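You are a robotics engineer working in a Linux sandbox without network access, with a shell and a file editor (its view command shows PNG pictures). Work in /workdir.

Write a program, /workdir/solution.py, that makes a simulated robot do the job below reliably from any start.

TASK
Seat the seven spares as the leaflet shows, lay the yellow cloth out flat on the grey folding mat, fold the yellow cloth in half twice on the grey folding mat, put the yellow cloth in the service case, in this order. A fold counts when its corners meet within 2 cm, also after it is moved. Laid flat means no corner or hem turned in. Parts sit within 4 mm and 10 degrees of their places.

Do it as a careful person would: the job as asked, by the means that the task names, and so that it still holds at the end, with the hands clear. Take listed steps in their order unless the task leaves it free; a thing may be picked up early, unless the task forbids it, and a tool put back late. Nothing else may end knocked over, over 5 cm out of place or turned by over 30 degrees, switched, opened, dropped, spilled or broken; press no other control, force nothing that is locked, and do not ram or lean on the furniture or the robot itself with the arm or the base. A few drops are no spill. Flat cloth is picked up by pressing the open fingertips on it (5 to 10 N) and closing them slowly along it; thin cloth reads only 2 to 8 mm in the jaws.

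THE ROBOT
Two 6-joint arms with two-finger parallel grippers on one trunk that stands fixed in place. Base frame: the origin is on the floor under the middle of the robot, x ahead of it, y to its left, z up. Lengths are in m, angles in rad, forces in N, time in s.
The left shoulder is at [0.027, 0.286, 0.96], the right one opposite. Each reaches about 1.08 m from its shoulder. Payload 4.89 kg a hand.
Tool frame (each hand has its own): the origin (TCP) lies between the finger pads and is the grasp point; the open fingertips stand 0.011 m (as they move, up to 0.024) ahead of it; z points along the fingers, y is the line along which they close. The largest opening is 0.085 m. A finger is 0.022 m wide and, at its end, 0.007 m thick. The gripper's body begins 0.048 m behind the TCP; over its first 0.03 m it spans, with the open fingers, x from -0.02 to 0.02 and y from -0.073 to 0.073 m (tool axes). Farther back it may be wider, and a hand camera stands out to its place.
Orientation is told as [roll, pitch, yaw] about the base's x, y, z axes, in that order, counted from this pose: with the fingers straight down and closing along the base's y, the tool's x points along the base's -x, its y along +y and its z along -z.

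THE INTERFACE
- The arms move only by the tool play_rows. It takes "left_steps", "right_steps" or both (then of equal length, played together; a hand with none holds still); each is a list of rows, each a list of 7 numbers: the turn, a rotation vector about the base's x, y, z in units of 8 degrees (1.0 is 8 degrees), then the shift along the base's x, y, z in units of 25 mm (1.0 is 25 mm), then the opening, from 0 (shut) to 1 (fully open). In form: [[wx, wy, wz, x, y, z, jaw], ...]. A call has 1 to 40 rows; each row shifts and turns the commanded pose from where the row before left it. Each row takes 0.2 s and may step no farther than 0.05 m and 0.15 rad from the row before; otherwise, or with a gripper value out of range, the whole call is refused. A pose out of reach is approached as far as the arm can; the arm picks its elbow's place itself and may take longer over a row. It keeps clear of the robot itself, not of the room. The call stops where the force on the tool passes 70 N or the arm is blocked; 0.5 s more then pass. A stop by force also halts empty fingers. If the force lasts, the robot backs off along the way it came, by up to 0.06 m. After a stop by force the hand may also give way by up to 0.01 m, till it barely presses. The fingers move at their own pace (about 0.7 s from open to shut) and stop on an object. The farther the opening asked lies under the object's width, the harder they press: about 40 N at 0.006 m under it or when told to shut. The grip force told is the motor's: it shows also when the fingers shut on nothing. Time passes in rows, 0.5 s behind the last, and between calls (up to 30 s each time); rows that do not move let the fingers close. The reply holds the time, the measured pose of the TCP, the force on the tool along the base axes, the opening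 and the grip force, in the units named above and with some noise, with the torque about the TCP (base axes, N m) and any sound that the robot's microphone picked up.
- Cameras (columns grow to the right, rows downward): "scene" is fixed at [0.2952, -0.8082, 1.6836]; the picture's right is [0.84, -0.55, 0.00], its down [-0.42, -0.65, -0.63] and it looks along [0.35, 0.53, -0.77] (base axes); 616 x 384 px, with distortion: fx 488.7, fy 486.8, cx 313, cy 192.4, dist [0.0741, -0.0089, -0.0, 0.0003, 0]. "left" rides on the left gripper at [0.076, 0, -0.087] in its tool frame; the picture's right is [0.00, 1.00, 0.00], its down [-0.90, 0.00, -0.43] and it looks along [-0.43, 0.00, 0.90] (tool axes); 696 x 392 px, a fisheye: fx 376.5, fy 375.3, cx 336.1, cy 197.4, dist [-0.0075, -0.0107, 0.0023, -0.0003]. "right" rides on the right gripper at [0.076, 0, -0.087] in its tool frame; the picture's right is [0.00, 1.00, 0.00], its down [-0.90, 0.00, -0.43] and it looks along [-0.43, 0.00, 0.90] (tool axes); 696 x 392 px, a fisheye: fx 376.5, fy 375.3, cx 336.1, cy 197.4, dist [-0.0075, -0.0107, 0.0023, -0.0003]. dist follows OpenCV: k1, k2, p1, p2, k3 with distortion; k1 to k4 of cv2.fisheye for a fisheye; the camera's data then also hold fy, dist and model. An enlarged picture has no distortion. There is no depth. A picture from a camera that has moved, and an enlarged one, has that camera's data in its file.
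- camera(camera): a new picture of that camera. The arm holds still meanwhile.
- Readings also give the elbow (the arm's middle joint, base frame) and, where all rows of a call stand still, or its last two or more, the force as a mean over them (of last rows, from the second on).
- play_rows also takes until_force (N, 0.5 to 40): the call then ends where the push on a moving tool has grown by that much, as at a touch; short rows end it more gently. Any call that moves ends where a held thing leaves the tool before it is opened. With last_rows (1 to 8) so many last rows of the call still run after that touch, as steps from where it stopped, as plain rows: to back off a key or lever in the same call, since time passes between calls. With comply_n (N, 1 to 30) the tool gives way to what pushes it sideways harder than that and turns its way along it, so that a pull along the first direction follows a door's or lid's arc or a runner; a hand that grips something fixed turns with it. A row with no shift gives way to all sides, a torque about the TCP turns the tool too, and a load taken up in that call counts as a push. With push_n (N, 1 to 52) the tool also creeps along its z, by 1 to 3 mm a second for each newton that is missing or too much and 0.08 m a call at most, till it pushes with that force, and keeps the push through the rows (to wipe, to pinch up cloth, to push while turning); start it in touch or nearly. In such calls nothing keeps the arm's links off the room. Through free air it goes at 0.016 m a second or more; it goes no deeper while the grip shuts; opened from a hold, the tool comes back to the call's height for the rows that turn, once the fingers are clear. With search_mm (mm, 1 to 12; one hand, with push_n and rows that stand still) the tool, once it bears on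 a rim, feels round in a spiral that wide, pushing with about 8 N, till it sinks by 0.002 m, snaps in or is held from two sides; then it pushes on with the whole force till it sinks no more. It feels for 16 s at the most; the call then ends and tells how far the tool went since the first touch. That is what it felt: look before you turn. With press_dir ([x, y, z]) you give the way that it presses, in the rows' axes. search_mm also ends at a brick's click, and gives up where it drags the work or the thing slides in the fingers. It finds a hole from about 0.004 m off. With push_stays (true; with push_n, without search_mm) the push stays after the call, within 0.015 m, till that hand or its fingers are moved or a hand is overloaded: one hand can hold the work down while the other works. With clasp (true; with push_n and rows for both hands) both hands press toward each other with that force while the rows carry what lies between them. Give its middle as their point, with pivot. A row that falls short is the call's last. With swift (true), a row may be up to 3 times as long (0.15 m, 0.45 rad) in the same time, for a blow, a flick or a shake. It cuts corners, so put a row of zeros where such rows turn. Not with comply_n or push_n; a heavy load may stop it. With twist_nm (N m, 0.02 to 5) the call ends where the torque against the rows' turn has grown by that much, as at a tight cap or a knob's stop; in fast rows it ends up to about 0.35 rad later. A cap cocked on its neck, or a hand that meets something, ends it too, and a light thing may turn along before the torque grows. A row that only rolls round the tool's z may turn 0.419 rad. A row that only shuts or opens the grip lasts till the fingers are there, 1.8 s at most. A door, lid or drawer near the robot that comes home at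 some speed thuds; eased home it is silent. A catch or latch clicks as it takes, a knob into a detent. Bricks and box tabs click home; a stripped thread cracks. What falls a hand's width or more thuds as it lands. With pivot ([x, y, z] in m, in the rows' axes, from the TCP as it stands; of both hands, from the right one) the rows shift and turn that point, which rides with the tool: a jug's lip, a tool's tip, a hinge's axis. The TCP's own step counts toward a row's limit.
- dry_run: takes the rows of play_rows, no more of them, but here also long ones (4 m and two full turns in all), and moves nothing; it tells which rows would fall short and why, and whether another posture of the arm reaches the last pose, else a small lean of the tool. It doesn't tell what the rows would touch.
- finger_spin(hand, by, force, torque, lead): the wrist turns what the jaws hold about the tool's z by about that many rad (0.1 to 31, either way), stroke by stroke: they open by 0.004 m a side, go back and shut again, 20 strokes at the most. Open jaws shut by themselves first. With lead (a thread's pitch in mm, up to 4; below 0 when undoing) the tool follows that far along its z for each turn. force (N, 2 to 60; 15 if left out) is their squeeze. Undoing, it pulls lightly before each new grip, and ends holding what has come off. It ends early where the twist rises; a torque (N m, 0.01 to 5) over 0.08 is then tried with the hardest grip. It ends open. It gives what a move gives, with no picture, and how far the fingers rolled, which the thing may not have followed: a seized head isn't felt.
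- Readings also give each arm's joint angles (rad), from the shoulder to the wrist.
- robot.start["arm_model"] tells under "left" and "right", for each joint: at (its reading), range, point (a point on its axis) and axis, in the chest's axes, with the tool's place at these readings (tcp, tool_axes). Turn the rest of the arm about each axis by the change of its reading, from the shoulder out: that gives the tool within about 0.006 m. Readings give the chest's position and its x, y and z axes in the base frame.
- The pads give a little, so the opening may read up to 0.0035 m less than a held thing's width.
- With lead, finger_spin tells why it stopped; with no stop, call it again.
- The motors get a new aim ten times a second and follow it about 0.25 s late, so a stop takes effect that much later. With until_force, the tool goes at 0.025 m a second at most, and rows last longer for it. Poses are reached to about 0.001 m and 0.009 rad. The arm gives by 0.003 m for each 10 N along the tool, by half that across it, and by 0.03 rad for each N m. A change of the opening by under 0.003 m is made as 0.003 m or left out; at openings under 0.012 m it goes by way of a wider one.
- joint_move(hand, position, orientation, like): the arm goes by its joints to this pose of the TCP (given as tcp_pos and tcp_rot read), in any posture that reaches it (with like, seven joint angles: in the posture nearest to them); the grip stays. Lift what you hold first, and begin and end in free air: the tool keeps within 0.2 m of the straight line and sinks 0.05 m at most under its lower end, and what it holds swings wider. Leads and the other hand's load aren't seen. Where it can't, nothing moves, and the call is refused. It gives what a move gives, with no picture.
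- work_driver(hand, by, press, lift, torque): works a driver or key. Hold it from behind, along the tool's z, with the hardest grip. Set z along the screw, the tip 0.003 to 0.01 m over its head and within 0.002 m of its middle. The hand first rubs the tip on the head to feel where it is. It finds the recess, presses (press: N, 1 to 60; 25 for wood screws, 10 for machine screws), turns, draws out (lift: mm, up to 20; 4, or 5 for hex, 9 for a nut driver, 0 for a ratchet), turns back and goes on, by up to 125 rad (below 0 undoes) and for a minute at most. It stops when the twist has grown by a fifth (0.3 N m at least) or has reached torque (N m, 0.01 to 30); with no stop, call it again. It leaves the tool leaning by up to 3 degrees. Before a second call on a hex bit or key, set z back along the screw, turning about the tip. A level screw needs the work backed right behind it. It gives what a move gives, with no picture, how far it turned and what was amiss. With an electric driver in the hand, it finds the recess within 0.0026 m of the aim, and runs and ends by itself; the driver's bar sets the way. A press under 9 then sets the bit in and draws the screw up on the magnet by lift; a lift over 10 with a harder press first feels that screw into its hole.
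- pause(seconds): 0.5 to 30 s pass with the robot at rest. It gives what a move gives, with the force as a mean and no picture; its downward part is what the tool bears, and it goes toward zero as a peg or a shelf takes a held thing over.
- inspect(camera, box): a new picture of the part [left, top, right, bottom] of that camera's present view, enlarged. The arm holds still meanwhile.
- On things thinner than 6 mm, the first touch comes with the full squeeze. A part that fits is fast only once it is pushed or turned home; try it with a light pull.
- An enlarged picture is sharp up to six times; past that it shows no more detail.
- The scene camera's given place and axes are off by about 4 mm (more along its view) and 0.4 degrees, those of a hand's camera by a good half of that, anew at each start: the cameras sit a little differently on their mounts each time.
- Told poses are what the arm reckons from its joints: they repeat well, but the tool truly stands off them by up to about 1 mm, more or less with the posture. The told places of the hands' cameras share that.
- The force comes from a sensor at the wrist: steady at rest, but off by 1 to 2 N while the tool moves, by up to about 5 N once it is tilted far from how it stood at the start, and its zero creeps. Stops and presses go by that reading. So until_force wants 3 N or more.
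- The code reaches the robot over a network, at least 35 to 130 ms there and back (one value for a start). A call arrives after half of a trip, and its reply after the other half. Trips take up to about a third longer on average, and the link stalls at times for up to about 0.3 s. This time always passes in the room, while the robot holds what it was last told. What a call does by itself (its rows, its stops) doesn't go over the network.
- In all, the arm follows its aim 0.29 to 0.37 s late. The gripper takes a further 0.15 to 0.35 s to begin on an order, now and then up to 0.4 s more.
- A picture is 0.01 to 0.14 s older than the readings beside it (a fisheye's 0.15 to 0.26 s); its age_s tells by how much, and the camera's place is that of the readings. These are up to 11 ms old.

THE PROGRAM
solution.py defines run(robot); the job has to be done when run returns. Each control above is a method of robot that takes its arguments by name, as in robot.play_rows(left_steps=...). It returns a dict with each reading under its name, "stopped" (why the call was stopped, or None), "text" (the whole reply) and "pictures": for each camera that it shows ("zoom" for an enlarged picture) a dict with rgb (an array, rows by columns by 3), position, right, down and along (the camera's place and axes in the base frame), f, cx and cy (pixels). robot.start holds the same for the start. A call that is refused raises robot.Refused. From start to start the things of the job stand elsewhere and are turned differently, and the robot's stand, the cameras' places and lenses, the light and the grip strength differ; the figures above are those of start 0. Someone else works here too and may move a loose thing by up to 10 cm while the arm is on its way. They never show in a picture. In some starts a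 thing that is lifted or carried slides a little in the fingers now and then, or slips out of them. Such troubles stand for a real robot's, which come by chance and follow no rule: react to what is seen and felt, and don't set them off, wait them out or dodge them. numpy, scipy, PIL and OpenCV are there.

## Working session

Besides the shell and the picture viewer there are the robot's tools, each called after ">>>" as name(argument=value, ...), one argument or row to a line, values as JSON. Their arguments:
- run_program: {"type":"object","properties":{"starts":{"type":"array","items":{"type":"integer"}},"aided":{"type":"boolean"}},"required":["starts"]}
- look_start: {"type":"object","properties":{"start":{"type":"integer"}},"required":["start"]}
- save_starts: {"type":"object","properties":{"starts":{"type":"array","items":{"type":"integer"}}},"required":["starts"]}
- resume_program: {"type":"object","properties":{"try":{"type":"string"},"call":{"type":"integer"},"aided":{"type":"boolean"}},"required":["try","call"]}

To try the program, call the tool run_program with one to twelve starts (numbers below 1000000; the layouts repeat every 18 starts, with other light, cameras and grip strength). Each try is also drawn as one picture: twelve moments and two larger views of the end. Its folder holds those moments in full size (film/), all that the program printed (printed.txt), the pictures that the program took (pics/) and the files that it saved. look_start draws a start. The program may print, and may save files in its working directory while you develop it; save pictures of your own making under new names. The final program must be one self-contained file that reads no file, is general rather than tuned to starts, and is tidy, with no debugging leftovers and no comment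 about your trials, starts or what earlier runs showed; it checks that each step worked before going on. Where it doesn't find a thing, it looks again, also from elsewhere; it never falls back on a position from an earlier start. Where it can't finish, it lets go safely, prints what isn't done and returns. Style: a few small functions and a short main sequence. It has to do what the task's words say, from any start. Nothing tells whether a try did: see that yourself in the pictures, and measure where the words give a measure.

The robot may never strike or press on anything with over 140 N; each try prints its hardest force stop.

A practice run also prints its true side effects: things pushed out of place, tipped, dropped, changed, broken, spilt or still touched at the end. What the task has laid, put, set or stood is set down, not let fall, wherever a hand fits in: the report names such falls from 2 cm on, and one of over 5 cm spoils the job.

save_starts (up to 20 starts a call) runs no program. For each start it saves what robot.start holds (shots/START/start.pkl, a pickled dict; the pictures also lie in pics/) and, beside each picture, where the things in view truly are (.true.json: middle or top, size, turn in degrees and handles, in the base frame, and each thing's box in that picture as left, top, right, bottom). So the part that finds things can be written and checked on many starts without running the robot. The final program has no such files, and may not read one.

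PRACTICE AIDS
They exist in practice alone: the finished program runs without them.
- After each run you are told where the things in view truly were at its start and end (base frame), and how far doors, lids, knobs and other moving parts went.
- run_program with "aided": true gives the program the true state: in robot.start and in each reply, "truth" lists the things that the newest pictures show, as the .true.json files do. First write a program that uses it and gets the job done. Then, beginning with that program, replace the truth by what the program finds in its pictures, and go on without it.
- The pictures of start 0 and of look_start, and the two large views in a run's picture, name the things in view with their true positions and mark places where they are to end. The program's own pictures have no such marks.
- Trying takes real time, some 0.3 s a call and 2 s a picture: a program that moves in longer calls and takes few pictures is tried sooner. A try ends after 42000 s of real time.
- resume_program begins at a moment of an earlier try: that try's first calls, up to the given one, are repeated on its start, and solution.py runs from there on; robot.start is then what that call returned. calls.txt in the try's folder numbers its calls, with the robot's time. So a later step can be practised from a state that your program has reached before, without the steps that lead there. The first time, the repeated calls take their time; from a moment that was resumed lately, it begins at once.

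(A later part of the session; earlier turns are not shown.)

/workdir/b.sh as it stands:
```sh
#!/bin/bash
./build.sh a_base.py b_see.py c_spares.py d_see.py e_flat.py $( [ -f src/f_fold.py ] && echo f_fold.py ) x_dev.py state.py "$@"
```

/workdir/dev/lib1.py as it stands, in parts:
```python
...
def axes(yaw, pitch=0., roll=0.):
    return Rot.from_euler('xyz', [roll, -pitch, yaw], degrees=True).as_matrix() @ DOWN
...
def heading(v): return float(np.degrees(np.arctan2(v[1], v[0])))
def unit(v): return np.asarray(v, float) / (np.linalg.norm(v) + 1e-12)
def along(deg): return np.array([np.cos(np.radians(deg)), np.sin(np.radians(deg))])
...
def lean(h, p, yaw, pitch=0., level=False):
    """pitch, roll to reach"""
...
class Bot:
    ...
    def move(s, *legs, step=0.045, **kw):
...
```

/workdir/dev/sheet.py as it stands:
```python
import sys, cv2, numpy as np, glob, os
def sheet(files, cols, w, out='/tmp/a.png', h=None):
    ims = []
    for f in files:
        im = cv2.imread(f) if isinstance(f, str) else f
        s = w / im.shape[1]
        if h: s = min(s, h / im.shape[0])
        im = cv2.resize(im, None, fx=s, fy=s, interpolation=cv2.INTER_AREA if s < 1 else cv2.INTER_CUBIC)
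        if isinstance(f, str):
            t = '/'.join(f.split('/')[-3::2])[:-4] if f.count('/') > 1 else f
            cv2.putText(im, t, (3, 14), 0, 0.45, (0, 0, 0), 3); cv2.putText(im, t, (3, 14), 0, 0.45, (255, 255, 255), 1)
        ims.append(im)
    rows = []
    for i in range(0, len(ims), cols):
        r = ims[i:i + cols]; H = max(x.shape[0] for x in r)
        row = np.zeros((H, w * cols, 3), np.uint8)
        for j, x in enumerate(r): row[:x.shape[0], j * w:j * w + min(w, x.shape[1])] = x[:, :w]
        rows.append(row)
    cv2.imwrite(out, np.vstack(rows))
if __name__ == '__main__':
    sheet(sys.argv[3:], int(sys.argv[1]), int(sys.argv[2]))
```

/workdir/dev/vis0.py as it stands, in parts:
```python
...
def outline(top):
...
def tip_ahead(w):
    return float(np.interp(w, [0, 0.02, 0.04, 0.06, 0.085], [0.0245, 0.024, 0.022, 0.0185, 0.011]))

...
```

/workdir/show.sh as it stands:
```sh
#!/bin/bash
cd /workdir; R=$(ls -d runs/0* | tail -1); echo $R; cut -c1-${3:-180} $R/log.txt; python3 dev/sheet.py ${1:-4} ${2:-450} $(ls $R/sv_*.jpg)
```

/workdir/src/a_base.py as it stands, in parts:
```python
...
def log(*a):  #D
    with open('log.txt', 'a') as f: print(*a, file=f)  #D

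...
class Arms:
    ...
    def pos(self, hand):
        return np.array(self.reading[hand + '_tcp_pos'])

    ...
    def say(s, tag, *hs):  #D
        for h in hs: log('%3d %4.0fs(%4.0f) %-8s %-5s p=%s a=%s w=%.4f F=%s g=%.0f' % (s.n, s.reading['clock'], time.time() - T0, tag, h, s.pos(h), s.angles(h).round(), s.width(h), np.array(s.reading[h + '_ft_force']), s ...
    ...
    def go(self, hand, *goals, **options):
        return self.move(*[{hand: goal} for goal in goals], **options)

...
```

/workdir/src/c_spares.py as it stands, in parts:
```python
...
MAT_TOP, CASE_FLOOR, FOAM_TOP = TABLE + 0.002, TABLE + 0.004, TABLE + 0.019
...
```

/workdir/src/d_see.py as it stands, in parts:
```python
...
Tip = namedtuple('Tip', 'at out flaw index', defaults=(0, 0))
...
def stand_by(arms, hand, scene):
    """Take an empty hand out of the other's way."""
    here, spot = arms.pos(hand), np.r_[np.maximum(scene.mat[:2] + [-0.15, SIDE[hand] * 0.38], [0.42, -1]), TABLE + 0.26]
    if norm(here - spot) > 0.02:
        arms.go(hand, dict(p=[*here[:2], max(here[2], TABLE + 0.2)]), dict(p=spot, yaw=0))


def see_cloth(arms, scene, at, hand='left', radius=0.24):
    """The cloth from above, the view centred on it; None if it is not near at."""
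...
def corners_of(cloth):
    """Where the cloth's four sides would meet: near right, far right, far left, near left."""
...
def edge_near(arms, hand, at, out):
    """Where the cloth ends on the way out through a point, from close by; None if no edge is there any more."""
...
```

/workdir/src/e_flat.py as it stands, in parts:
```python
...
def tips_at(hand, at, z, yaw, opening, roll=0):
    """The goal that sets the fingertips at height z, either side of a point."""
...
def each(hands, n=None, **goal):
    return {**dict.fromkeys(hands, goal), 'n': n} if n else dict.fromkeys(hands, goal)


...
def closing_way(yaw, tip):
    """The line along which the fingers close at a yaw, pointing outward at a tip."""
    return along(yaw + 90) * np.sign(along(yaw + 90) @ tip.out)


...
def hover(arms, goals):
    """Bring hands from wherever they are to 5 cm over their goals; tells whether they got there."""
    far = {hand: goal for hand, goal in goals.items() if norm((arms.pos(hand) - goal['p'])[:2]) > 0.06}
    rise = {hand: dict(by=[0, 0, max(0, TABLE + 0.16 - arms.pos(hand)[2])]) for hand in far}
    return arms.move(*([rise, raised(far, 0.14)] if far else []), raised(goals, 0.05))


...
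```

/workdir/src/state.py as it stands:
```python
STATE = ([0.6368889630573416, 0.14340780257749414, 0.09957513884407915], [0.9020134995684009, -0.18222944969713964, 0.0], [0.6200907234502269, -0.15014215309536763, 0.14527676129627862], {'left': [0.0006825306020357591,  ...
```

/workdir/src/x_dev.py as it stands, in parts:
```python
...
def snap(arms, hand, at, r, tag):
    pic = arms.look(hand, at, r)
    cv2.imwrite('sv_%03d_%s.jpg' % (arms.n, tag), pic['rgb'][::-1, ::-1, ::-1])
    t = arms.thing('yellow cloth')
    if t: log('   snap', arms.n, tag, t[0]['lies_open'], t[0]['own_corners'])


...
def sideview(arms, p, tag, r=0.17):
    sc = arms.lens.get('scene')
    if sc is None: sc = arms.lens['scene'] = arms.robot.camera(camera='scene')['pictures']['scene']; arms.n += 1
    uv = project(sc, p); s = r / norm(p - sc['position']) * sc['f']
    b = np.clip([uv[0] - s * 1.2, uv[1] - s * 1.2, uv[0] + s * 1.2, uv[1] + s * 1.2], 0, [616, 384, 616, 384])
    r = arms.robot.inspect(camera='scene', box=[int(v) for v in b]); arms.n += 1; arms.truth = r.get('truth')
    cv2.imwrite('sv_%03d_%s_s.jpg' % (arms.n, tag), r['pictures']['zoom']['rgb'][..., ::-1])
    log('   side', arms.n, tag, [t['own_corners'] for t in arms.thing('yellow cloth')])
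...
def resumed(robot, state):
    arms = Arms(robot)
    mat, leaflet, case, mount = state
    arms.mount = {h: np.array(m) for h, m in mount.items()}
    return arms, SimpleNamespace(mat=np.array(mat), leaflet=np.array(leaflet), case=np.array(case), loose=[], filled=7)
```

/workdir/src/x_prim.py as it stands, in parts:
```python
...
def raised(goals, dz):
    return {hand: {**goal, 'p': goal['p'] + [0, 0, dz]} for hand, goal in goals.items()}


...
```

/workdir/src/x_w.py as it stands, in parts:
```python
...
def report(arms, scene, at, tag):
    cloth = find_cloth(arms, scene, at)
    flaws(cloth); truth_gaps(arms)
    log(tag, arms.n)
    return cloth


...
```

```bash
cd /workdir; diff /tmp/src_bak_1500/d_see.py src/d_see.py; cat /tmp/src_bak_1500/e_flat.py; ls runs | tail -60; nproc; free -g
```

```text
38a39,44
> def beside(cloth, tip, way):
>     """The hem next to a tip, onward (1) or back (-1) along the outline: a pinch at a corner would leave it curled."""
>     points = cloth.outline.take(tip.index + way * np.arange(65), 0, mode='wrap')
>     return Tip(points[48], turned(fit_line(points[32:][::way])[1], -90), tip.flaw + fit_line(points[6:])[2] / 0.003, tip.index)
> 
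> 
142,155c148,157
< def on_mat(points, scene):
<     return abs(local(points, scene.mat)).max() < 0.181
< 
< 
< def edge_near(arms, hand, tip):
<     """The cloth's outermost point at a tip, from close by; None if no edge is there any more."""
<     pic = arms.look(hand, np.r_[tip.at, CLOTH_TOP], 0.04)
<     steps = np.dstack(np.mgrid[-0.03:0.02:0.0004, -0.014:0.014:0.0004])
<     yellow = steps[paint(blur(sample(pic, placed(steps, np.r_[tip.at, heading(tip.out)]), CLOTH_TOP), 1), 'yellow') > 0.5]
<     if len(yellow) < 100 or yellow[:, 0].max() > 0.019:
<         log('   no edge', hand, len(yellow))  #D
<         return None
<     log('   edge', hand, (yellow[:, 0].max() * 1000).round(1), (yellow[yellow[:, 0] > yellow[:, 0].max() - 0.006, 1].mean() * 1000).round(1))  #D
<     return placed([yellow[:, 0].max(), yellow[yellow[:, 0] > yellow[:, 0].max() - 0.006, 1].mean()], np.r_[tip.at, heading(tip.out)])
---
> def edge_near(arms, hand, at, out):
>     """Where the cloth ends on the way out through a point, from close by; None if no edge is there any more."""
>     pic = arms.look(hand, np.r_[at, CLOTH_TOP], 0.04)
>     steps = np.dstack(np.mgrid[-0.025:0.02:0.0004, -0.011:0.011:0.0004])
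>     image = np.nan_to_num(blur(sample(pic, placed(steps, np.r_[at, heading(out)]), CLOTH_TOP), 1))
>     yellow = paint(image, 'yellow') > 0.5
>     covered = (yellow & (image[..., 0] > 0.45 * np.percentile(yellow * image[..., 0], 90))).mean(1) > 0.1
>     ends = np.flatnonzero(covered[:-1] & ~covered[1:])
>     log('   edge', hand, (steps[ends, 0, 0] * 1000).round(1))  #D
>     return at + steps[ends[0], 0, 0] * out if len(ends) else None


# ---------------------------------------------------------------- handling the cloth

FLAT = 0.02


def cloth_place(scene):
    """Where the flat cloth's middle is to be: on the mat, a little toward where both arms reach best."""
    return scene.mat[:2] + [np.clip(0.3 * (0.6 - scene.mat[0]), -0.02, 0.02), 0.005]


def tips_at(hand, at, z, yaw, opening, roll=0):
    """The goal that sets the fingertips at height z, either side of a point."""
    way = np.sign(along(yaw) @ (at - ARM_ROOT[hand][:2]))
    pitch = way * next((tilt for tilt in range(50) if reaches(hand, np.r_[at, z + 0.06], yaw, way * tilt, roll)), 50)
    frame = axes(yaw, pitch, roll)
    low = 0.008 * abs(frame[2, 0]) + 0.007 * abs(frame[2, 1])
    return dict(p=np.r_[at, z + low] - frame[:, 2] * tip_ahead(opening), yaw=yaw, tilt=(pitch, roll), w=opening)


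def raised(goals, dz, **leg):
    return {**{hand: {**goal, 'p': goal['p'] + [0, 0, dz]} for hand, goal in goals.items()}, **leg}


def each(hands, n=None, **goal):
    return {**dict.fromkeys(hands, goal), 'n': n} if n else dict.fromkeys(hands, goal)


def has_cloth(arms, hand):
    return arms.jaw[hand] == 0 and arms.width(hand) > 0.0009


def closing_way(yaw, tip):
    """The line along which the fingers close at a yaw, pointing outward at a tip."""
    return along(yaw + 90) * np.sign(along(yaw + 90) @ tip.out)


def hand_yaw(hand, tip, usual, scene):
    """The yaw that closes the fingers most nearly across a tip, near the usual one, and what it costs in awkwardness."""
    def cost(yaw):
        pitch = abs(lean(hand, np.r_[tip.at, MAT_TOP + 0.06], yaw, level=True)[0])
        room = clearance(tip.at - 0.015 * tip.out, yaw, 0.042, MAT_TOP, scene)
        camera = norm(obstacles(scene) - [*tip.at - 0.076 * along(yaw), TABLE + 0.11 - 0.0015 * pitch]).min()
        return (abs(wrap(yaw - 90 - heading(tip.out), 180)) / 30 + max(0, abs(yaw - usual) - 75) / 30 + max(0, pitch - 20) / 5
                + 9 * (room < 0.003) + 9 * (camera < 0.035))

    yaws = -35 * SIDE[hand] + wrap(heading(tip.out) + np.arange(0, 360, 15) + 35 * SIDE[hand])
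    return min((cost(yaw), yaw) for yaw in yaws if abs(yaw + 35 * SIDE[hand]) < 145)[::-1]


def hover(arms, goals):
    """Bring hands from wherever they are to 6 cm over their goals; tells whether they got there."""
    far = {hand: goal for hand, goal in goals.items() if norm((arms.pos(hand) - goal['p'])[:2]) > 0.06}
    rise = {hand: dict(by=[0, 0, max(0, TABLE + 0.16 - arms.pos(hand)[2])]) for hand in far}
    return arms.move(*([rise, raised(far, 0.14)] if far else []), raised(goals, 0.06))


def pinch(arms, tips, yaws, layers=1, opening=0.04, roll=1.5):
    """Pinch the cloth at tips: one finger presses on it while the other ploughs the edge up against that one."""
    for _ in range(3):
        hands = [hand for hand in tips if not has_cloth(arms, hand)]
        outs = {hand: closing_way(yaws[hand], tips[hand]) for hand in hands}

        def goals(places):
            return {hand: tips_at(hand, places[hand] - outs[hand] * (opening / 2 - 0.003), MAT_TOP + 0.003 + 0.001 * layers,
                                  yaws[hand], opening, -roll * along(yaws[hand] + 90) @ outs[hand]) for hand in hands}

        if not hover(arms, goals({hand: tips[hand].at for hand in hands})):
            return False
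        places = {hand: edge_near(arms, hand, tips[hand]) for hand in hands}
        if any(place is None for place in places.values()):
            return False
        down = goals(places)
        arms.move(raised(down, 0.025), raised(down, 0.006, step=0.01), raised(down, 0, n=3))
        closing = {hand: dict(by=[*outs[hand] * (0.014 - opening) / 2, 0], w=0.014) for hand in hands}
        arms.move(each(hands, 4), {**closing, 'n': 5}, each(hands, w=0), push_n=7)
        arms.say('shut', *hands)  #D
        arms.move(each(hands, 2, by=[0, 0, 0.02]))
        arms.say('pinch', *hands)  #D
        if all(has_cloth(arms, hand) for hand in tips):
            return True
    return False


def release(arms):
    """Lower whatever holds the cloth to the table, open it and lift it clear."""
    for hand in HANDS:
        if arms.jaw[hand] == 0:
            if has_cloth(arms, hand) and arms.pos(hand)[2] > TABLE + 0.05:
                arms.go(hand, dict(p=[*arms.pos(hand)[:2], TABLE + 0.04]), step=0.005, until_force=4)
            arms.go(hand, dict(w=0.04), dict(by=[0, 0, 0.06]))


def iron(arms, tips, yaws, layers, force=6):
    """Pin the cloth with one fingertip, skim outward with the other and press it down on what is turned up at the tips."""
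    outs = {hand: closing_way(yaws[hand], tip) for hand, tip in tips.items()}
    inside = np.clip(max(tip.flaw for tip in tips.values()) + 0.04, 0.06, 0.09)

    def goals(opening, skim):
        roll = np.degrees(skim / (opening + 0.007))
        return {hand: tips_at(hand, tip.at + outs[hand] * (opening / 2 - inside), MAT_TOP + 0.001 * layers + skim / 2, yaws[hand], opening,
                              roll * along(yaws[hand] + 90) @ outs[hand]) for hand, tip in tips.items()}

    if hover(arms, goals(0.016, 0.004)):
        arms.move(raised(goals(0.016, 0.004), 0.014, step=0.02), raised(goals(0.016, 0.004), 0.001, n=3))
        stroke_out = [{**goals(opening, 0.004), 'n': 3} for opening in np.linspace(0.016, inside - 0.012, 5)[1:]]
        arms.move(each(tips, 3), *stroke_out, each(tips, 2), {**goals(inside - 0.012, 0), 'n': 4}, each(tips, 3), push_n=force)
        arms.say('ironed', *tips)  #D
        arms.move(each(tips, 3, by=[0, 0, 0.05]))


def nearer_hand(at, scene):
    return 'left' if at[1] > scene.mat[1] - 0.2 and norm(at - ARM_ROOT['left'][:2]) < norm(at - ARM_ROOT['right'][:2]) + 0.15 else 'right'


def smooth(arms, scene, tips, layers=1):
    """Iron at each of the tips in turn."""
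    for tip in sorted(tips, key=lambda tip: (tip.at[1] > scene.mat[1] - 0.05, heading(tip.out))):
        hand = 'left' if tip.at[1] > scene.mat[1] - 0.05 else 'right'
        yaw, cost = hand_yaw(hand, tip._replace(at=tip.at + 0.01 * tip.out), arms.angles(hand)[0], scene)
        stand_by(arms, HANDS[hand == 'left'], scene)
        log('   iron', hand, tip, round(yaw), round(cost, 1))  #D
        if cost < 6:
            iron(arms, {hand: tip}, {hand: yaw}, layers)


def slide(arms, scene, corners):
    """Drag the flat cloth to its place under the open fingertips, if it lies askew or off that place."""
    middle, turn = corners.mean(0), wrap(heading(corners[1] + corners[2] - corners[0] - corners[3]) - scene.mat[2])
    shift = cloth_place(scene) - middle
    log('   off', shift, turn)  #D
    if norm(shift) < 0.012 and abs(turn) < 5:
        return False
    lead = 0.06 * unit(shift)
    start = {'left': tips_at('left', middle + lead, MAT_TOP + 0.004, turn, OPEN)}
    stand_by(arms, 'right', scene)
    if hover(arms, start):
        arms.move(raised(start, 0.012, step=0.02), raised(start, 0, n=3))
        end = tips_at('left', middle + shift + turned(lead, -turn), MAT_TOP + 0.004, 0, OPEN)
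        arms.move(each(start, 3), {'left': end, 'n': 8 + int(norm(shift) / 0.005)}, each(start, 2), push_n=3)
        arms.say('slid', 'left')  #D
        arms.go('left', dict(by=[0, 0, 0.05]))
    return True


# ---------------------------------------------------------------- laying the cloth flat

def trail(arms, scene, hand):
    """Let the cloth hang from one hand and draw it out along the mat; tells whether it is still held."""
    def at(y, z):
        return dict(p=[scene.mat[0] - 0.03, scene.mat[1] + y, z], yaw=0)

    here = arms.pos(hand)
    arms.go(hand, dict(p=[*(here[:2] + at(-0.12, 0)['p'][:2]) / 2, TABLE + 0.36]), at(-0.17, TABLE + 0.43), step=0.04)
    if has_cloth(arms, hand):
        arms.go(hand, at(-0.05, TABLE + 0.36), at(0.22, TABLE + 0.08), at(0.28, TABLE + 0.035), step=0.035)
    arms.say('trailed', hand)  #D
    return has_cloth(arms, hand)


def lay(arms, scene, widest):
    """Stretch the cloth between both hands, let it hang before the table and draw it over the edge onto the mat."""
    start, span = (arms.pos('left') + arms.pos('right'))[:2] / 2, (arms.pos('left') - arms.pos('right'))[:2]
    yaws, width, turn = {hand: arms.angles(hand)[0] for hand in HANDS}, norm(span), wrap(heading(span) - 90)
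    edge, middle = scene.mat[0] - 0.218, cloth_place(scene)[1]

    def both(x, z, width, yaw=90, y=middle, skew=0):
        return {hand: dict(p=[*[x, y] + side * along(90 + skew) * width / 2, TABLE + z], yaw=-side * yaw) for hand, side in SIDE.items()}

    legs = []
    for part in 0.25, 0.5, 0.75, 1:
        x, y = start + part * ([edge + 0.1, middle] - start)
        legs.append(both(x, min(0.34, 0.06 + 0.4 * part), width - 0.005, y=y, skew=(1 - part) * turn))
        for hand in HANDS:
            legs[-1][hand]['yaw'] += (1 - part) * (yaws[hand] + 90 * SIDE[hand])
    arms.move(*legs, step=0.04)
    arms.move(both(edge + 0.1, 0.34, max(widest, width)), step=0.005, until_force=3)
    arms.say('taut', *HANDS)  #D
    width = arms.pos('left')[1] - arms.pos('right')[1] - 0.005
    inset = np.clip((CLOTH - width) / 2, 0.012, 0.035)
    end = cloth_place(scene)[0] + CLOTH / 2 - inset
    log('   span %.3f' % width, [t['own_corners'] for t in arms.thing('yellow cloth')])  #D
    if all(has_cloth(arms, hand) for hand in HANDS):
        arms.move(both(edge - 0.04, 0.33, width), both(edge - 0.04, np.interp(edge, [0.27, 0.35], [0.14, 0.08]), width))
        arms.move(both(edge + 0.05, 0.07, width), step=0.04)
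    arms.move({**both(end - 0.08, 0.05, width), 'step': 0.035}, {**both(end, 0.04, width - 0.004, 45), 'step': 0.02})
    arms.say('laid', *HANDS)  #D


def best_pair(cloth, scene, last):
    """The two tips most like neighbouring corners, for the left and the right hand, and the hands' yaws; or None."""
    pairs = []
    for a, b in permutations(cloth.tips, 2):
        span = a.at - b.at
        if 0.18 < norm(span) < 0.3 and abs(wrap(heading(span) - 80)) < 90:
            beyond = cross(span, cloth.outline.mean(0) - b.at) < 0
            first, second = (a, b) if beyond else (b, a)
            hem = np.roll(cloth.outline, -first.index, 0)[:(second.index - first.index) % len(cloth.outline)]
            again = sum(norm(tip.at - place) < 0.05 for tip in (a, b) for place in last)
            cost = (a.flaw + b.flaw) * (1 if cloth.area < 0.85 else 0.2) + max(0, abs(norm(span) - CLOTH) - 0.005) / 0.015
            cost += abs(cross(hem - b.at, unit(span))).max() / 0.015 + again + abs(wrap(heading(span) - 90)) / 60
            pairs.append((cost + (not beyond) * (1 if cloth.area < 0.85 else 5), len(pairs), a, b, beyond))
    for cost, _, a, b, beyond in sorted(pairs)[:4]:
        tips = dict(left=a, right=b)
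        fits = {hand: hand_yaw(hand, tip, heading(a.at - b.at) - 180 * (hand == 'left'), scene) for hand, tip in tips.items()}
        log('   pair %.1f' % cost, a.at, b.at, beyond, fits)  #D
        if max(fit[1] for fit in fits.values()) < 3:
            return tips, {hand: fit[0] for hand, fit in fits.items()}
    return None


def take_corner(arms, scene, cloth, last):
    """Pinch the likeliest corner with one hand, far from the last grip if there was one; gives that hand or None."""
    def cost(tip):
        return tip.flaw - sum(norm(tip.at - place) for place in last) / 0.02 + hand_yaw(nearer_hand(tip.at, scene), tip, 0, scene)[1]

    tip = min(cloth.tips, key=cost)
    hand = nearer_hand(tip.at, scene)
    yaw, cost = hand_yaw(hand, tip, 0, scene)
    log('   corner', hand, tip, yaw, cost)  #D
    stand_by(arms, HANDS[hand == 'left'], scene)
    return hand if cost < 8 and pinch(arms, {hand: tip}, {hand: yaw}) else None


def take_neighbour(arms, scene):
    """With the cloth trailing from a corner in the left hand, pinch the next corner, or the hem near it, with the right."""
    held = arms.pos('left')[:2]
    cloth = see_cloth(arms, scene, held - [0, 0.2], 'right')
    if cloth is None or norm(cloth.outline - held).max() < 0.3:
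        return False
    reach = norm(cloth.outline - held)
    axis, ring = unit(cloth.outline[reach.argmax()] - held), np.flatnonzero(abs(reach - 0.26) < 0.02)
    widest = ring[abs(cross(cloth.outline[ring] - held, axis)).argmax()]
    hem = Tip(cloth.outline[widest], turned(unit(np.diff(cloth.outline.take([widest - 8, widest + 8], 0, mode='wrap'), axis=0)[0]), -90), 1.5)
    tip = min([hem] + [tip for tip in cloth.tips if 0.21 < norm(tip.at - held) < 0.28], key=lambda tip: tip.flaw)
    yaw, cost = hand_yaw('right', tip, heading(held - tip.at), scene)
    log('   neighbour', tip, yaw, cost)  #D
    return cost < 4 and pinch(arms, {'right': tip}, {'right': yaw})


def lies_flat(arms, scene, cloth):
    """Centre and iron a cloth that is nearly open; gives it as it then lies, and whether that is flat on the mat."""
    for attempt in range(3):
        if sides_of(corners_of(cloth)).min() < CLOTH - 0.045:
            return cloth, False
        if slide(arms, scene, corners_of(cloth)):
            cloth = find_cloth(arms, scene, cloth_place(scene))
        found = flaws(cloth)
        curled = [tip for tip in corner_tips(cloth) if not attempt and all(norm(tip.at - other.at) > 0.03 for other in found)]
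        smooth(arms, scene, found + curled)
        cloth = find_cloth(arms, scene, cloth_place(scene))
        if cloth.area < 0.85:
            return cloth, False
        left = flaws(cloth, FLAT)
        if not left and abs(sides_of(corners_of(cloth)) - CLOTH - 0.004).max() < 0.011 and on_mat(cloth.outline, scene):
            return cloth, True
        if sum(tip.flaw for tip in left) > 0.8 * sum(tip.flaw for tip in found):
            break
    return cloth, False


def flatten(arms, scene, at):
    """Lay the cloth out flat on the mat, taking it up again by better corners until it is."""
    last, areas = [], [0]
    for _ in range(24):
        cloth = find_cloth(arms, scene, at)
        at = cloth_place(scene)
        if cloth.area > 0.9:
            cloth, flat = lies_flat(arms, scene, cloth)
            if flat:
                return cloth
        gaining = cloth.area > 0.5 and (len(areas) < 3 or cloth.area > min(0.85, max(areas[:-1]) + 0.05))
        pair = gaining and best_pair(cloth, scene, last)
        areas = areas + [cloth.area] if pair else [0]
        if pair:
            if pinch(arms, *pair):
                lay(arms, scene, 0.25 if cloth.area > 0.85 else 0.3)
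        else:
            hand = take_corner(arms, scene, cloth, last if len(last) == 1 else [])
            if hand and trail(arms, scene, hand) and hand == 'left' and take_neighbour(arms, scene):
                lay(arms, scene, 0.3)
        last = [arms.pos(hand)[:2] for hand in HANDS if arms.pos(hand)[2] < TABLE + 0.12]
        release(arms)
    raise Unfinished('the cloth could not be laid flat')
023_start17
023_start25
023_start26
024_start1
024_start13
024_start17
024_start25
024_start26
025_start2
026_start2
027_start2
028_start2
029_start2
030_start2
031_start0
031_start1
031_start13
031_start14
031_start16
031_start17
031_start3
031_start5
031_start8
031_start9
032_start0
033_start0
034_start0
035_start0
036_start0
037_start0
038_start0
039_start17
040_start0
040_start1
040_start13
040_start14
040_start17
040_start2
040_start3
040_start5
040_start8
040_start9
041_start5
042_start5
043_start5
044_start0
044_start13
044_start17
044_start2
044_start3
044_start5
045_start5
046_start5
047_start5
048_start5
049_start5
050_start2
051_start2
052_start2
053_start2
2
               total        used        free      shared  buff/cache   available
Mem:               3           0           3           0           0           3
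Swap:              0           0           0
```

```bash
cd /workdir; cat > src/x_v.py <<'EOF'


def variant():
    import fcntl
    with open('/workdir/queue.txt', 'r+') as f:
        fcntl.flock(f, fcntl.LOCK_EX); lines = f.read().split('\n'); f.seek(0); f.truncate(); f.write('\n'.join(lines[1:]))
    log('VARIANT', lines[0])
    return SimpleNamespace(**eval('dict(%s)' % lines[0]))


def outer_at(at, z, out, yaw, opening, lean, pitch=0):
    """Inner edge of the outer fingertip over a point, its lowest edge at height z, the hand leaning outward by lean."""
    side = np.sign(along(yaw + 90) @ out)
    frame = axes(yaw, pitch, -lean * side)
    tip = np.r_[at, z + 0.007 * np.sin(np.radians(max(lean, 0))) + 0.008 * abs(frame[2, 0])]
    return dict(p=tip - side * frame[:, 1] * opening / 2 - frame[:, 2] * tip_ahead(opening), yaw=yaw, tilt=(pitch, -lean * side), w=opening)


def plough(arms, hand, tip, yaw, bite, drop, force):
    out = closing_way(yaw, tip); first = bite + 0.003
    def goal(at, opening):
        roll = np.degrees(drop / (opening + 0.007))
        return {hand: tips_at(hand, at + out * (opening / 2 - bite), MAT_TOP + 0.003, yaw, opening, -roll * along(yaw + 90) @ out)}
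    hover(arms, goal(tip.at, first))
    at = edge_near(arms, hand, tip.at, out)
    at = tip.at if at is None else at
    arms.move(raised(goal(at, first), 0.025), raised(goal(at, first), 0.008, step=0.01), raised(goal(at, first), 0.001, n=3))
    arms.move(each([hand], 4), *[{**goal(at, o), 'n': 1} for o in np.linspace(first, 0.014, 6)[1:]], each([hand], w=0), push_n=force)
    arms.say('ploughed', hand)
    return at
EOF
cat > src/m_v1.py <<'EOF'


def run(robot):
    V = variant()
    arms, scene = resumed(robot, STATE)
    cloth = report(arms, scene, scene.mat[:2] - [0.07, 0], 'START')
    nr, fr, fl, nl = corners_of(cloth)
    out, back = unit(nl + fl - nr - fr), unit(nl + nr - fl - fr)
    hem = nl + V.part * (fl - nl)
    yaw = heading(out) - 90
    arms.go('left', outer_at(hem + 0.06 * out, MAT_TOP + 0.1, out, yaw, 0.055, 45))
    at = plough(arms, 'right', Tip(nl - V.inset * out, back), yaw + 90, V.bite, 0.002, V.force)
    arms.go('right', outer_at(at - back * V.bite, MAT_TOP + V.lift, back, yaw + 90, 0, 40), step=0.01)
    arms.say('lifted', 'right')
    arms.go('left', outer_at(hem + 0.02 * out, MAT_TOP + 0.03, out, yaw, 0.055, 45), outer_at(hem + 0.015 * out, MAT_TOP + 0.001, out, yaw, 0.055, 45), step=0.015)
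    snap(arms, 'left', np.r_[hem - 0.01 * out, 0.76], 0.06, 'a')
    arms.go('left', outer_at(hem - V.depth * out, MAT_TOP + 0.001, out, yaw, 0.055, 45), step=0.006)
    arms.say('under', 'left')
    snap(arms, 'left', np.r_[hem - 0.01 * out, 0.76], 0.06, 'b')
    arms.move(*[{'left': outer_at(hem - V.depth * out, MAT_TOP + 0.001 + 0.008 * (1 - o / 0.055), out, yaw, o, 45), 'n': 2} for o in (0.04, 0.027, 0.014)], each(['left'], w=0))
    arms.say('shut', 'left')
    snap(arms, 'left', np.r_[hem - 0.01 * out, 0.76], 0.06, 'c')
    arms.go('right', outer_at(at - back * (V.bite - 0.004), MAT_TOP + 0.004, back, yaw + 90, 0, 40), step=0.01)
    arms.move({'right': outer_at(at - back * (V.bite - 0.006), MAT_TOP + 0.003, back, yaw + 90, 0.03, 40), 'n': 4}, each(['right'], 3),
              each(['right'], 4, by=[*0.03 * back, 0.01]), each(['right'], 3, by=[0, 0, 0.08]))
    see_cloth(arms, scene, (nr + fl) / 2 - 0.03 * out, 'right', 0.2)
    target = nr + V.part * (fr - nr); grip = V.depth + 0.002
    def over(part, z, lean):
        return outer_at(hem - grip * out + part * (target - hem + 2 * grip * out), MAT_TOP + z, out, yaw, 0, lean)
    stand_by(arms, 'right', scene)
    for k, stage in enumerate(V.path):
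        arms.go('left', over(*stage), step=0.015)
    arms.say('over', 'left')
    snap(arms, 'left', arms.pos('left') - [0, 0, 0.03], 0.08, 'd')
    arms.move(each(['left'], w=0.05), each(['left'], 3), each(['left'], 3, by=[*-0.03 * out, 0.02]), each(['left'], 3, by=[0, 0, 0.05]))
    cloth = report(arms, scene, (nr + fr) / 2 + 0.07 * out, 'FOLD2')
    sideview(arms, np.r_[cloth.outline.mean(0), 0.75], 'e', 0.1)
EOF
cat > queue.txt <<'EOF'
part=0.45, inset=0.06, bite=0.025, force=5, lift=0.05, depth=0.015, path=[(0.1,0.06,30),(0.3,0.1,0),(0.55,0.11,-25),(0.8,0.07,-45),(0.97,0.02,-45)]
EOF
./b.sh x_w.py x_v.py m_v1.py
```

```text
1491 solution.py
```

>>> resume_program(
  try="050_start2",
  call=243,
  aided=true,
)

```text
start 2: the program ran to its end; ended at 541 s after 40 calls; force stops 0; side effects: none; picture: runs/054_start2/film.png
truly, at the start (base frame, m): oil bottle middle [0.721, -0.407, 0.782], turned 119.0 degrees; grease pot middle [0.813, -0.306, 0.762], turned 61.0 degrees; filter cartridge middle [0.666, -0.454, 0.764], turned -89.0 degrees; spare relay middle [0.462, -0.425, 0.762], turned 104.0 degrees; shock absorber middle [0.487, -0.337, 0.77], turned 34.0 degrees; suction cup middle [0.615, -0.368, 0.761], turned 58.0 degrees; suction cup middle [0.552, -0.362, 0.761], turned -19.0 degrees; yellow cloth middle [0.602, 0.429, 0.756], its own corners [[0.614, 0.514, 0.741], [0.58, 0.437, 0.741], [0.576, 0.295, 0.743], [0.517, 0.454, 0.744]], 29% lying open; grey folding mat top [0.638, 0.143, 0.742], turned -90.0 degrees; case top [0.561, -0.15, 0.744], turned -90.0 degrees; service case middle [0.62, -0.15, 0.752], turned -90.0 degrees
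truly, at the end (base frame, m): oil bottle middle [0.721, -0.407, 0.782], turned 119.0 degrees; grease pot middle [0.813, -0.306, 0.762], turned 61.0 degrees; filter cartridge middle [0.666, -0.454, 0.764], turned -89.0 degrees; spare relay middle [0.462, -0.425, 0.762], turned 104.0 degrees; shock absorber middle [0.487, -0.337, 0.77], turned 34.0 degrees; suction cup middle [0.615, -0.368, 0.761], turned 58.0 degrees; suction cup middle [0.552, -0.362, 0.761], turned -19.0 degrees; yellow cloth middle [0.579, 0.075, 0.747], its own corners [[0.632, 0.011, 0.765], [0.592, 0.026, 0.746], [0.64, 0.003, 0.755], [0.644, 0.01, 0.752]], 27% lying open; grey folding mat top [0.638, 0.143, 0.742], turned -90.0 degrees; case top [0.561, -0.152, 0.744], turned -90.0 degrees; service case middle [0.62, -0.151, 0.752], turned -90.0 degrees
```

```bash
cd /workdir; ./show.sh 4 450
```

```text
runs/054_start2
VARIANT part=0.45, inset=0.06, bite=0.025, force=5, lift=0.05, depth=0.015, path=[(0.1,0.06,30),(0.3,0.1,0),(0.55,0.11,-25),(0.8,0.07,-45),(0.97,0.02,-45)]
   cloth 5 left area 0.52 0.5 [[0.646, 0.279, 0.746], [0.647, 0.275, 0.758], [0.644, 0.003, 0.755], [0.646, 0.01, 0.752]]
   flaws [([0.648, 0.094], -2, 13)] sides [0.1366 0.2794 0.1419 0.2738] diag [0.312 0.307]
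   GAPS [13, 8, 272, 269, 276, 265] z [ 3. 15. 12.  9.] 0.5
START 5
   edge right [-1.8]
 11  498s(  59) ploughed right p=[0.528  0.2206 0.769 ] a=[88.  0. -5.] w=0.0048 F=[-2.9  0.   5. ] g=9
 12  499s(  68) lifted   right p=[0.5238 0.22   0.8138] a=[ 88.  -0. -40.] w=0.0020 F=[1.9 0.7 0.5] g=38
   snap 15 a 0.46 [[0.643, 0.282, 0.743], [0.644, 0.278, 0.752], [0.641, 0.003, 0.755], [0.644, 0.01, 0.752]]
 16  505s(  94) under    left  p=[0.5768 0.2598 0.7809] a=[ -2.  -0. -45.] w=0.0551 F=[3.8 0.1 1.4] g=0
   snap 18 b 0.46 [[0.639, 0.283, 0.743], [0.64, 0.278, 0.754], [0.641, 0.003, 0.755], [0.644, 0.01, 0.752]]
 19  509s( 115) shut     left  p=[0.577  0.2781 0.7753] a=[ -1.   0. -45.] w=0.0024 F=[ 3.  -0.3  1.4] g=37
   snap 21 c 0.46 [[0.637, 0.283, 0.744], [0.643, 0.278, 0.752], [0.641, 0.003, 0.755], [0.644, 0.01, 0.752]]
   cloth 26 right area 0.50 0.49 [[0.637, 0.283, 0.745], [0.642, 0.278, 0.752], [0.641, 0.003, 0.755], [0.644, 0.01, 0.752]]
 32  532s( 216) over     left  p=[0.5691 0.0119 0.7794] a=[-1. -0. 45.] w=0.0024 F=[ 0.1 -0.6  1.4] g=38
   snap 34 d 0.27 [[0.633, 0.015, 0.764], [0.593, 0.028, 0.746], [0.641, 0.004, 0.755], [0.644, 0.01, 0.752]]
  SHORT 35 left [ 0.5681 -0.0179  0.8494 -1.4897 -0.1146 44.9199  0.05  ] [ 0.568  -0.0083  0.7923] [-1.4897 -0.1146 44.9199] ['left hand out of reach, approached as far as the arm
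   cloth 38 left area 0.27 0.27 [[0.632, 0.011, 0.765], [0.592, 0.026, 0.746], [0.64, 0.003, 0.755], [0.644, 0.01, 0.752]]
   flaws [([0.646, 0.046], -3, 14)] sides [0.1431 0.1438 0.1404 0.1382] diag [0.202 0.198]
   GAPS [47, 9, 54, 18, 15, 55] z [22.  3. 12.  9.] 0.27
FOLD2 38
   side 40 e [[[0.632, 0.011, 0.765], [0.592, 0.026, 0.746], [0.64, 0.003, 0.755], [0.644, 0.01, 0.752]]]
```

View /tmp/a.png

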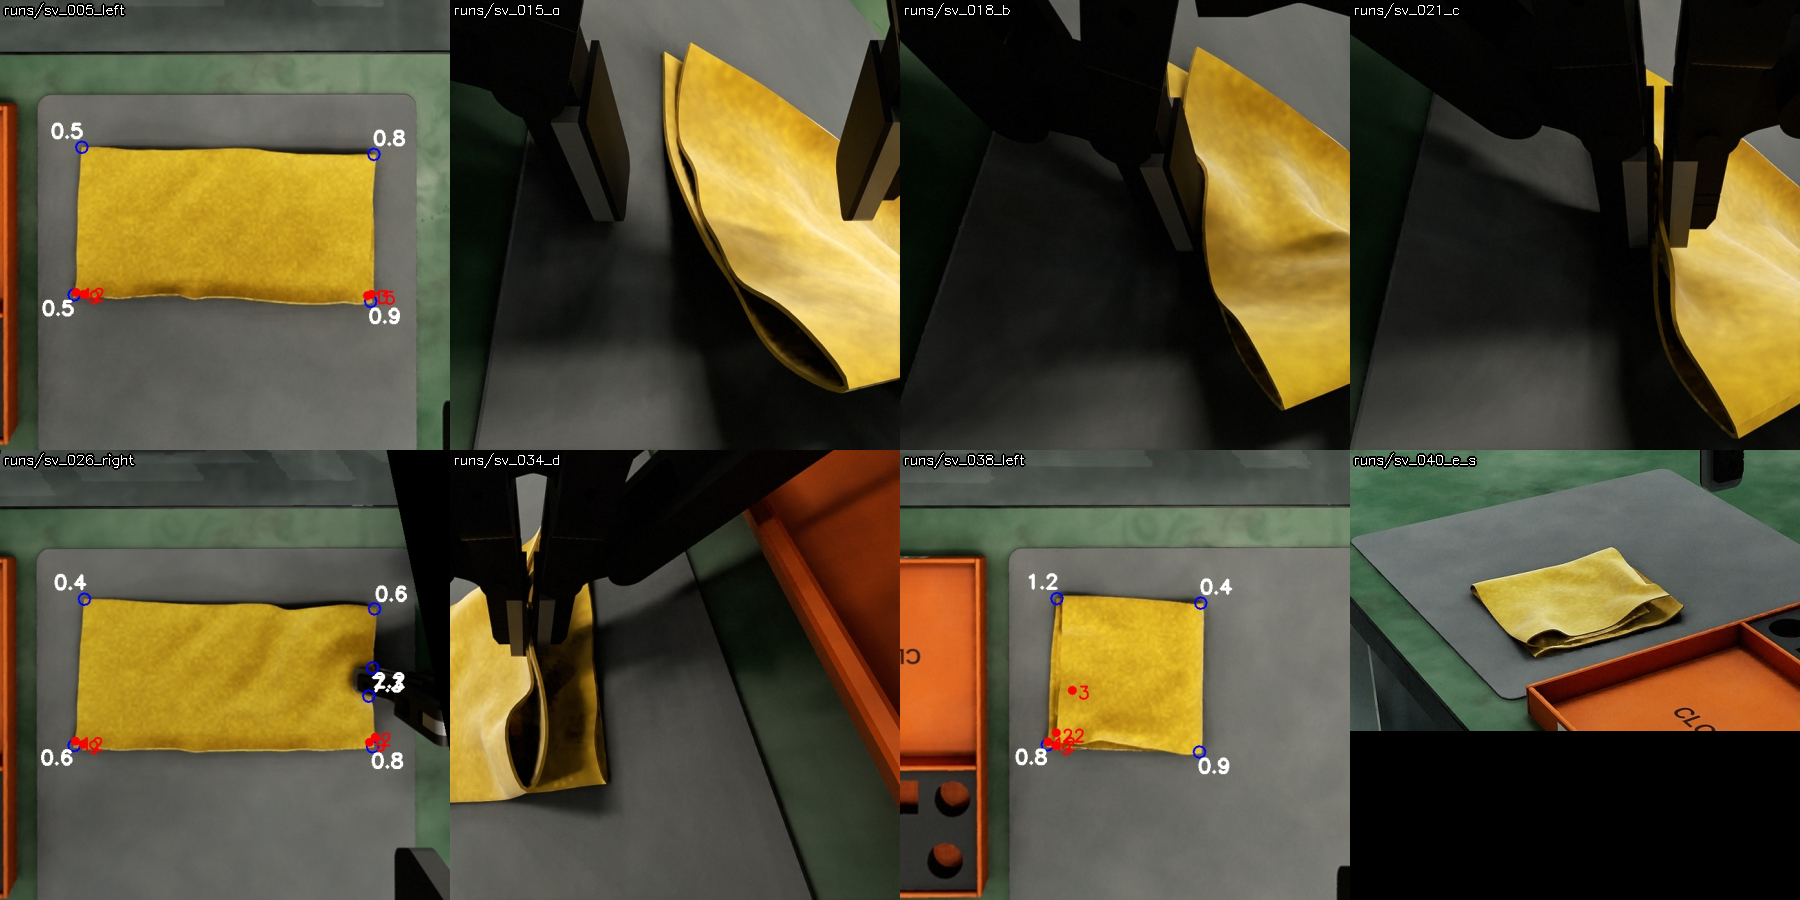

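```bash
cd /workdir; cat > src/m_v1.py <<'EOF'


def run(robot):
    V = variant()
    arms, scene = resumed(robot, STATE)
    cloth = report(arms, scene, scene.mat[:2] - [0.07, 0], 'START')
    nr, fr, fl, nl = corners_of(cloth)
    out, back = unit(nl + fl - nr - fr), unit(nl + nr - fl - fr)
    entry, hem = nl + V.entry * (fl - nl), nl + V.part * (fl - nl)
    yaw = heading(out) - 90
    arms.go('left', outer_at(hem + 0.06 * out, MAT_TOP + 0.1, out, yaw, 0.055, 45))
    at = plough(arms, 'right', Tip(nl - V.inset * out, back), yaw + 90, V.bite, 0.002, V.force)
    arms.go('right', outer_at(at - back * (V.bite + V.inward), MAT_TOP + V.lift, back, yaw + 90, 0, 40), step=0.01)
    arms.say('lifted', 'right')
    arms.go('left', outer_at(entry + 0.02 * out, MAT_TOP + 0.03, out, yaw, 0.055, 45), outer_at(entry + 0.015 * out, MAT_TOP + 0.001, out, yaw, 0.055, 45), step=0.015)
    arms.go('left', outer_at(entry - V.depth * out, MAT_TOP + 0.001, out, yaw, 0.055, 45), outer_at(hem - V.depth * out, MAT_TOP + 0.002, out, yaw, 0.055, 45), step=0.006)
    arms.say('under', 'left')
    snap(arms, 'left', np.r_[hem - 0.01 * out, 0.76], 0.06, 'b')
    arms.go('right', outer_at(at - back * (V.bite - 0.004), MAT_TOP + 0.004, back, yaw + 90, 0, 40), step=0.01)
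    arms.move(*[{'left': outer_at(hem - V.depth * out, MAT_TOP + 0.002 + 0.006 * (1 - o / 0.055), out, yaw, o, 45), 'n': 2} for o in (0.04, 0.027, 0.014)], each(['left'], w=0))
    arms.say('shut', 'left')
    arms.move({'right': outer_at(at - back * (V.bite - 0.006), MAT_TOP + 0.003, back, yaw + 90, 0.03, 40), 'n': 4}, each(['right'], 3),
              each(['right'], 4, by=[*0.03 * back, 0.01]), each(['right'], 3, by=[0, 0, 0.08]))
    snap(arms, 'left', np.r_[hem - 0.01 * out, 0.76], 0.06, 'c')
    target = nr + V.part * (fr - nr); grip = V.depth + 0.002
    def over(part, z, lean, opening=0):
        return outer_at(hem - grip * out + part * (target - hem + 2 * grip * out), MAT_TOP + z, out, yaw, opening, lean)
    stand_by(arms, 'right', scene)
    for k, stage in enumerate(V.path):
        arms.go('left', over(*stage), step=0.015)
    arms.say('over', 'left')
    snap(arms, 'left', arms.pos('left') - [0, 0, 0.03], 0.08, 'd')
    arms.move(each(['left'], w=0.05), each(['left'], 3), each(['left'], 3, by=[*-0.012 * out, 0.02]), each(['left'], 5, by=[0, 0, 0.04], tilt=(0, 0)))
    cloth = report(arms, scene, (nr + fr) / 2 + 0.07 * out, 'FOLD2')
    sideview(arms, np.r_[cloth.outline.mean(0), 0.75], 'e', 0.1)
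EOF
cat > queue.txt <<'EOF'
entry=0.7, part=0.7, inset=0.06, bite=0.025, force=5, lift=0.085, inward=0.02, depth=0.018, path=[(0.1,0.06,30),(0.3,0.1,0),(0.55,0.11,-20),(0.8,0.08,-30),(0.99,0.025,-30)]
entry=0.45, part=0.8, inset=0.06, bite=0.025, force=5, lift=0.055, inward=0.005, depth=0.018, path=[(0.1,0.06,30),(0.3,0.1,0),(0.55,0.11,-20),(0.8,0.08,-30),(0.99,0.025,-30)]
EOF
cat > show2.sh <<'EOF'
#!/bin/bash
# show2.sh NRUNS COLS WIDTH [skip first k pictures]
cd /workdir; L=""
for R in $(ls -d runs/0* | tail -$1); do echo $R; grep -v "^VARIANT\|^START\|   edge\|   side" $R/log.txt | tail -n +4 | cut -c1-170; L="$L $(ls $R/sv_*.jpg | tail -n +$((${4:-1}+1)))"; done
python3 dev/sheet.py $2 $3 $L
EOF
chmod +x show2.sh; ./b.sh x_w.py x_v.py m_v1.py
```

```text
1489 solution.py
```

>>> resume_program(
  try="050_start2",
  call=243,
  aided=true,
)

```text
start 2: the program ran to its end; ended at 534 s after 35 calls; force stops 0; side effects: none; picture: runs/055_start2/film.png
truly, at the start (base frame, m): oil bottle middle [0.721, -0.407, 0.782], turned 119.0 degrees; grease pot middle [0.813, -0.306, 0.762], turned 61.0 degrees; filter cartridge middle [0.666, -0.454, 0.764], turned -89.0 degrees; spare relay middle [0.462, -0.425, 0.762], turned 104.0 degrees; shock absorber middle [0.487, -0.337, 0.77], turned 34.0 degrees; suction cup middle [0.615, -0.368, 0.761], turned 58.0 degrees; suction cup middle [0.552, -0.362, 0.761], turned -19.0 degrees; yellow cloth middle [0.602, 0.429, 0.756], its own corners [[0.614, 0.514, 0.741], [0.58, 0.437, 0.741], [0.576, 0.295, 0.743], [0.517, 0.454, 0.744]], 29% lying open; grey folding mat top [0.638, 0.143, 0.742], turned -90.0 degrees; case top [0.561, -0.15, 0.744], turned -90.0 degrees; service case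 middle [0.62, -0.15, 0.752], turned -90.0 degrees
truly, at the end (base frame, m): oil bottle middle [0.721, -0.407, 0.782], turned 119.0 degrees; grease pot middle [0.813, -0.306, 0.762], turned 61.0 degrees; filter cartridge middle [0.666, -0.454, 0.764], turned -89.0 degrees; spare relay middle [0.462, -0.425, 0.762], turned 104.0 degrees; shock absorber middle [0.487, -0.337, 0.77], turned 34.0 degrees; suction cup middle [0.615, -0.368, 0.761], turned 58.0 degrees; suction cup middle [0.552, -0.362, 0.761], turned -19.0 degrees; yellow cloth middle [0.576, 0.146, 0.751], its own corners [[0.616, 0.278, 0.743], [0.626, 0.27, 0.749], [0.635, 0.01, 0.758], [0.638, 0.013, 0.755]], 43% lying open; grey folding mat top [0.638, 0.143, 0.742], turned -90.0 degrees; case top [0.561, -0.15, 0.744], turned -90.0 degrees; service case middle [0.62, -0.15, 0.752], turned -90.0 degrees
```

>>> resume_program(
  try="050_start2",
  call=243,
  aided=true,
)

```text
start 2: the program ran to its end; ended at 534 s after 35 calls; force stops 0; side effects: none; picture: runs/056_start2/film.png
truly, at the start (base frame, m): oil bottle middle [0.721, -0.407, 0.782], turned 119.0 degrees; grease pot middle [0.813, -0.306, 0.762], turned 61.0 degrees; filter cartridge middle [0.666, -0.454, 0.764], turned -89.0 degrees; spare relay middle [0.462, -0.425, 0.762], turned 104.0 degrees; shock absorber middle [0.487, -0.337, 0.77], turned 34.0 degrees; suction cup middle [0.615, -0.368, 0.761], turned 58.0 degrees; suction cup middle [0.552, -0.362, 0.761], turned -19.0 degrees; yellow cloth middle [0.602, 0.429, 0.756], its own corners [[0.614, 0.514, 0.741], [0.58, 0.437, 0.741], [0.576, 0.295, 0.743], [0.517, 0.454, 0.744]], 29% lying open; grey folding mat top [0.638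, 0.143, 0.742], turned -90.0 degrees; case top [0.561, -0.15, 0.744], turned -90.0 degrees; service case middle [0.62, -0.15, 0.752], turned -90.0 degrees
truly, at the end (base frame, m): oil bottle middle [0.721, -0.407, 0.782], turned 119.0 degrees; grease pot middle [0.813, -0.306, 0.762], turned 61.0 degrees; filter cartridge middle [0.666, -0.454, 0.764], turned -89.0 degrees; spare relay middle [0.462, -0.425, 0.762], turned 104.0 degrees; shock absorber middle [0.487, -0.337, 0.77], turned 34.0 degrees; suction cup middle [0.615, -0.368, 0.761], turned 58.0 degrees; suction cup middle [0.552, -0.362, 0.761], turned -19.0 degrees; yellow cloth middle [0.581, 0.073, 0.747], its own corners [[0.645, 0.008, 0.755], [0.636, 0.001, 0.75], [0.643, 0.003, 0.752], [0.646, 0.009, 0.75]], 26% lying open; grey folding mat top [0.638, 0.143, 0.742], turned -90.0 degrees; case top [0.561, -0.15, 0.744], turned -90.0 degrees; service case middle [0.62, -0.15, 0.752], turned -90.0 degrees
```

```bash
cd /workdir; ./show2.sh 2 5 380
```

```text
runs/055_start2
 11  494s(  32) ploughed right p=[0.5283 0.221  0.7719] a=[88. -0. -5.] w=0.0024 F=[-2.7  0.7  7.3] g=37
 12  496s(  43) lifted   right p=[0.5428 0.219  0.847 ] a=[ 88.  -0. -40.] w=0.0020 F=[0.7 0.6 1.1] g=38
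 14  500s(  65) under    left  p=[0.6124 0.2581 0.782 ] a=[ -1.  -0. -45.] w=0.0551 F=[3.9 0.7 0.9] g=0
   snap 16 b 0.39 [[0.632, 0.27, 0.743], [0.635, 0.268, 0.748], [0.633, 0.004, 0.759], [0.637, 0.01, 0.755]]
 18  507s( 102) shut     left  p=[0.6123 0.2742 0.7754] a=[ -2.   1. -45.] w=0.0000 F=[ 2.8 -1.1  1.3] g=31
   snap 21 c 0.43 [[0.616, 0.277, 0.743], [0.627, 0.257, 0.757], [0.635, 0.01, 0.758], [0.638, 0.013, 0.755]]
 27  525s( 149) over     left  p=[0.6032 0.013  0.7882] a=[-1. -0. 30.] w=0.0000 F=[ 1.  -0.8  0.9] g=31
   snap 29 d 0.43 [[0.616, 0.278, 0.743], [0.626, 0.27, 0.749], [0.635, 0.01, 0.758], [0.638, 0.013, 0.755]]
   cloth 33 left area 0.43 0.43 [[0.616, 0.278, 0.743], [0.626, 0.27, 0.749], [0.635, 0.01, 0.758], [0.638, 0.013, 0.755]]
   flaws [([0.527, 0.192], 142, 104), ([0.63, -0.006], -66, 76), ([0.552, 0.069], -138, 87), ([0.615, 0.291], 74, 62), ([0.564, 0.249], 144, 24), ([0.488, 0.159], 162, 29
   GAPS [14, 5, 260, 266, 269, 257] z [ 0.  6. 15. 12.] 0.43
FOLD2 33
runs/056_start2
 11  493s(  31) ploughed right p=[0.5288 0.2215 0.7734] a=[88.  0. -5.] w=0.0027 F=[-2.1  0.8 11.9] g=38
 12  495s(  42) lifted   right p=[0.5291 0.2188 0.8142] a=[ 88.  -0. -40.] w=0.0020 F=[ 1.1 -0.2  0.5] g=38
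 14  501s(  79) under    left  p=[0.6255 0.257  0.7816] a=[ -2.  -0. -45.] w=0.0551 F=[ 3.1 -0.6  1.5] g=0
   snap 16 b 0.45 [[0.657, 0.269, 0.755], [0.648, 0.271, 0.763], [0.641, 0.003, 0.755], [0.645, 0.01, 0.752]]
 18  507s( 117) shut     left  p=[0.6278 0.2753 0.7755] a=[ -2.  -0. -45.] w=0.0024 F=[ 3.3 -1.   0.7] g=38
   snap 21 c 0.48 [[0.653, 0.269, 0.767], [0.643, 0.271, 0.772], [0.641, 0.003, 0.755], [0.645, 0.01, 0.752]]
 27  524s( 206) over     left  p=[0.6174 0.0123 0.7879] a=[-2. -0. 30.] w=0.0024 F=[-0.8 -0.5  1.5] g=38
   snap 29 d 0.26 [[0.642, 0.018, 0.78], [0.633, 0.015, 0.781], [0.641, 0.003, 0.755], [0.645, 0.01, 0.752]]
   cloth 33 left area 0.27 0.26 [[0.645, 0.008, 0.755], [0.636, 0.001, 0.75], [0.643, 0.003, 0.752], [0.646, 0.009, 0.75]]
   flaws [] sides [0.141  0.1462 0.1419 0.1334] diag [0.197 0.201]
   GAPS [12, 7, 8, 5, 6, 13] z [12.  7.  9.  7.] 0.26
FOLD2 33
```

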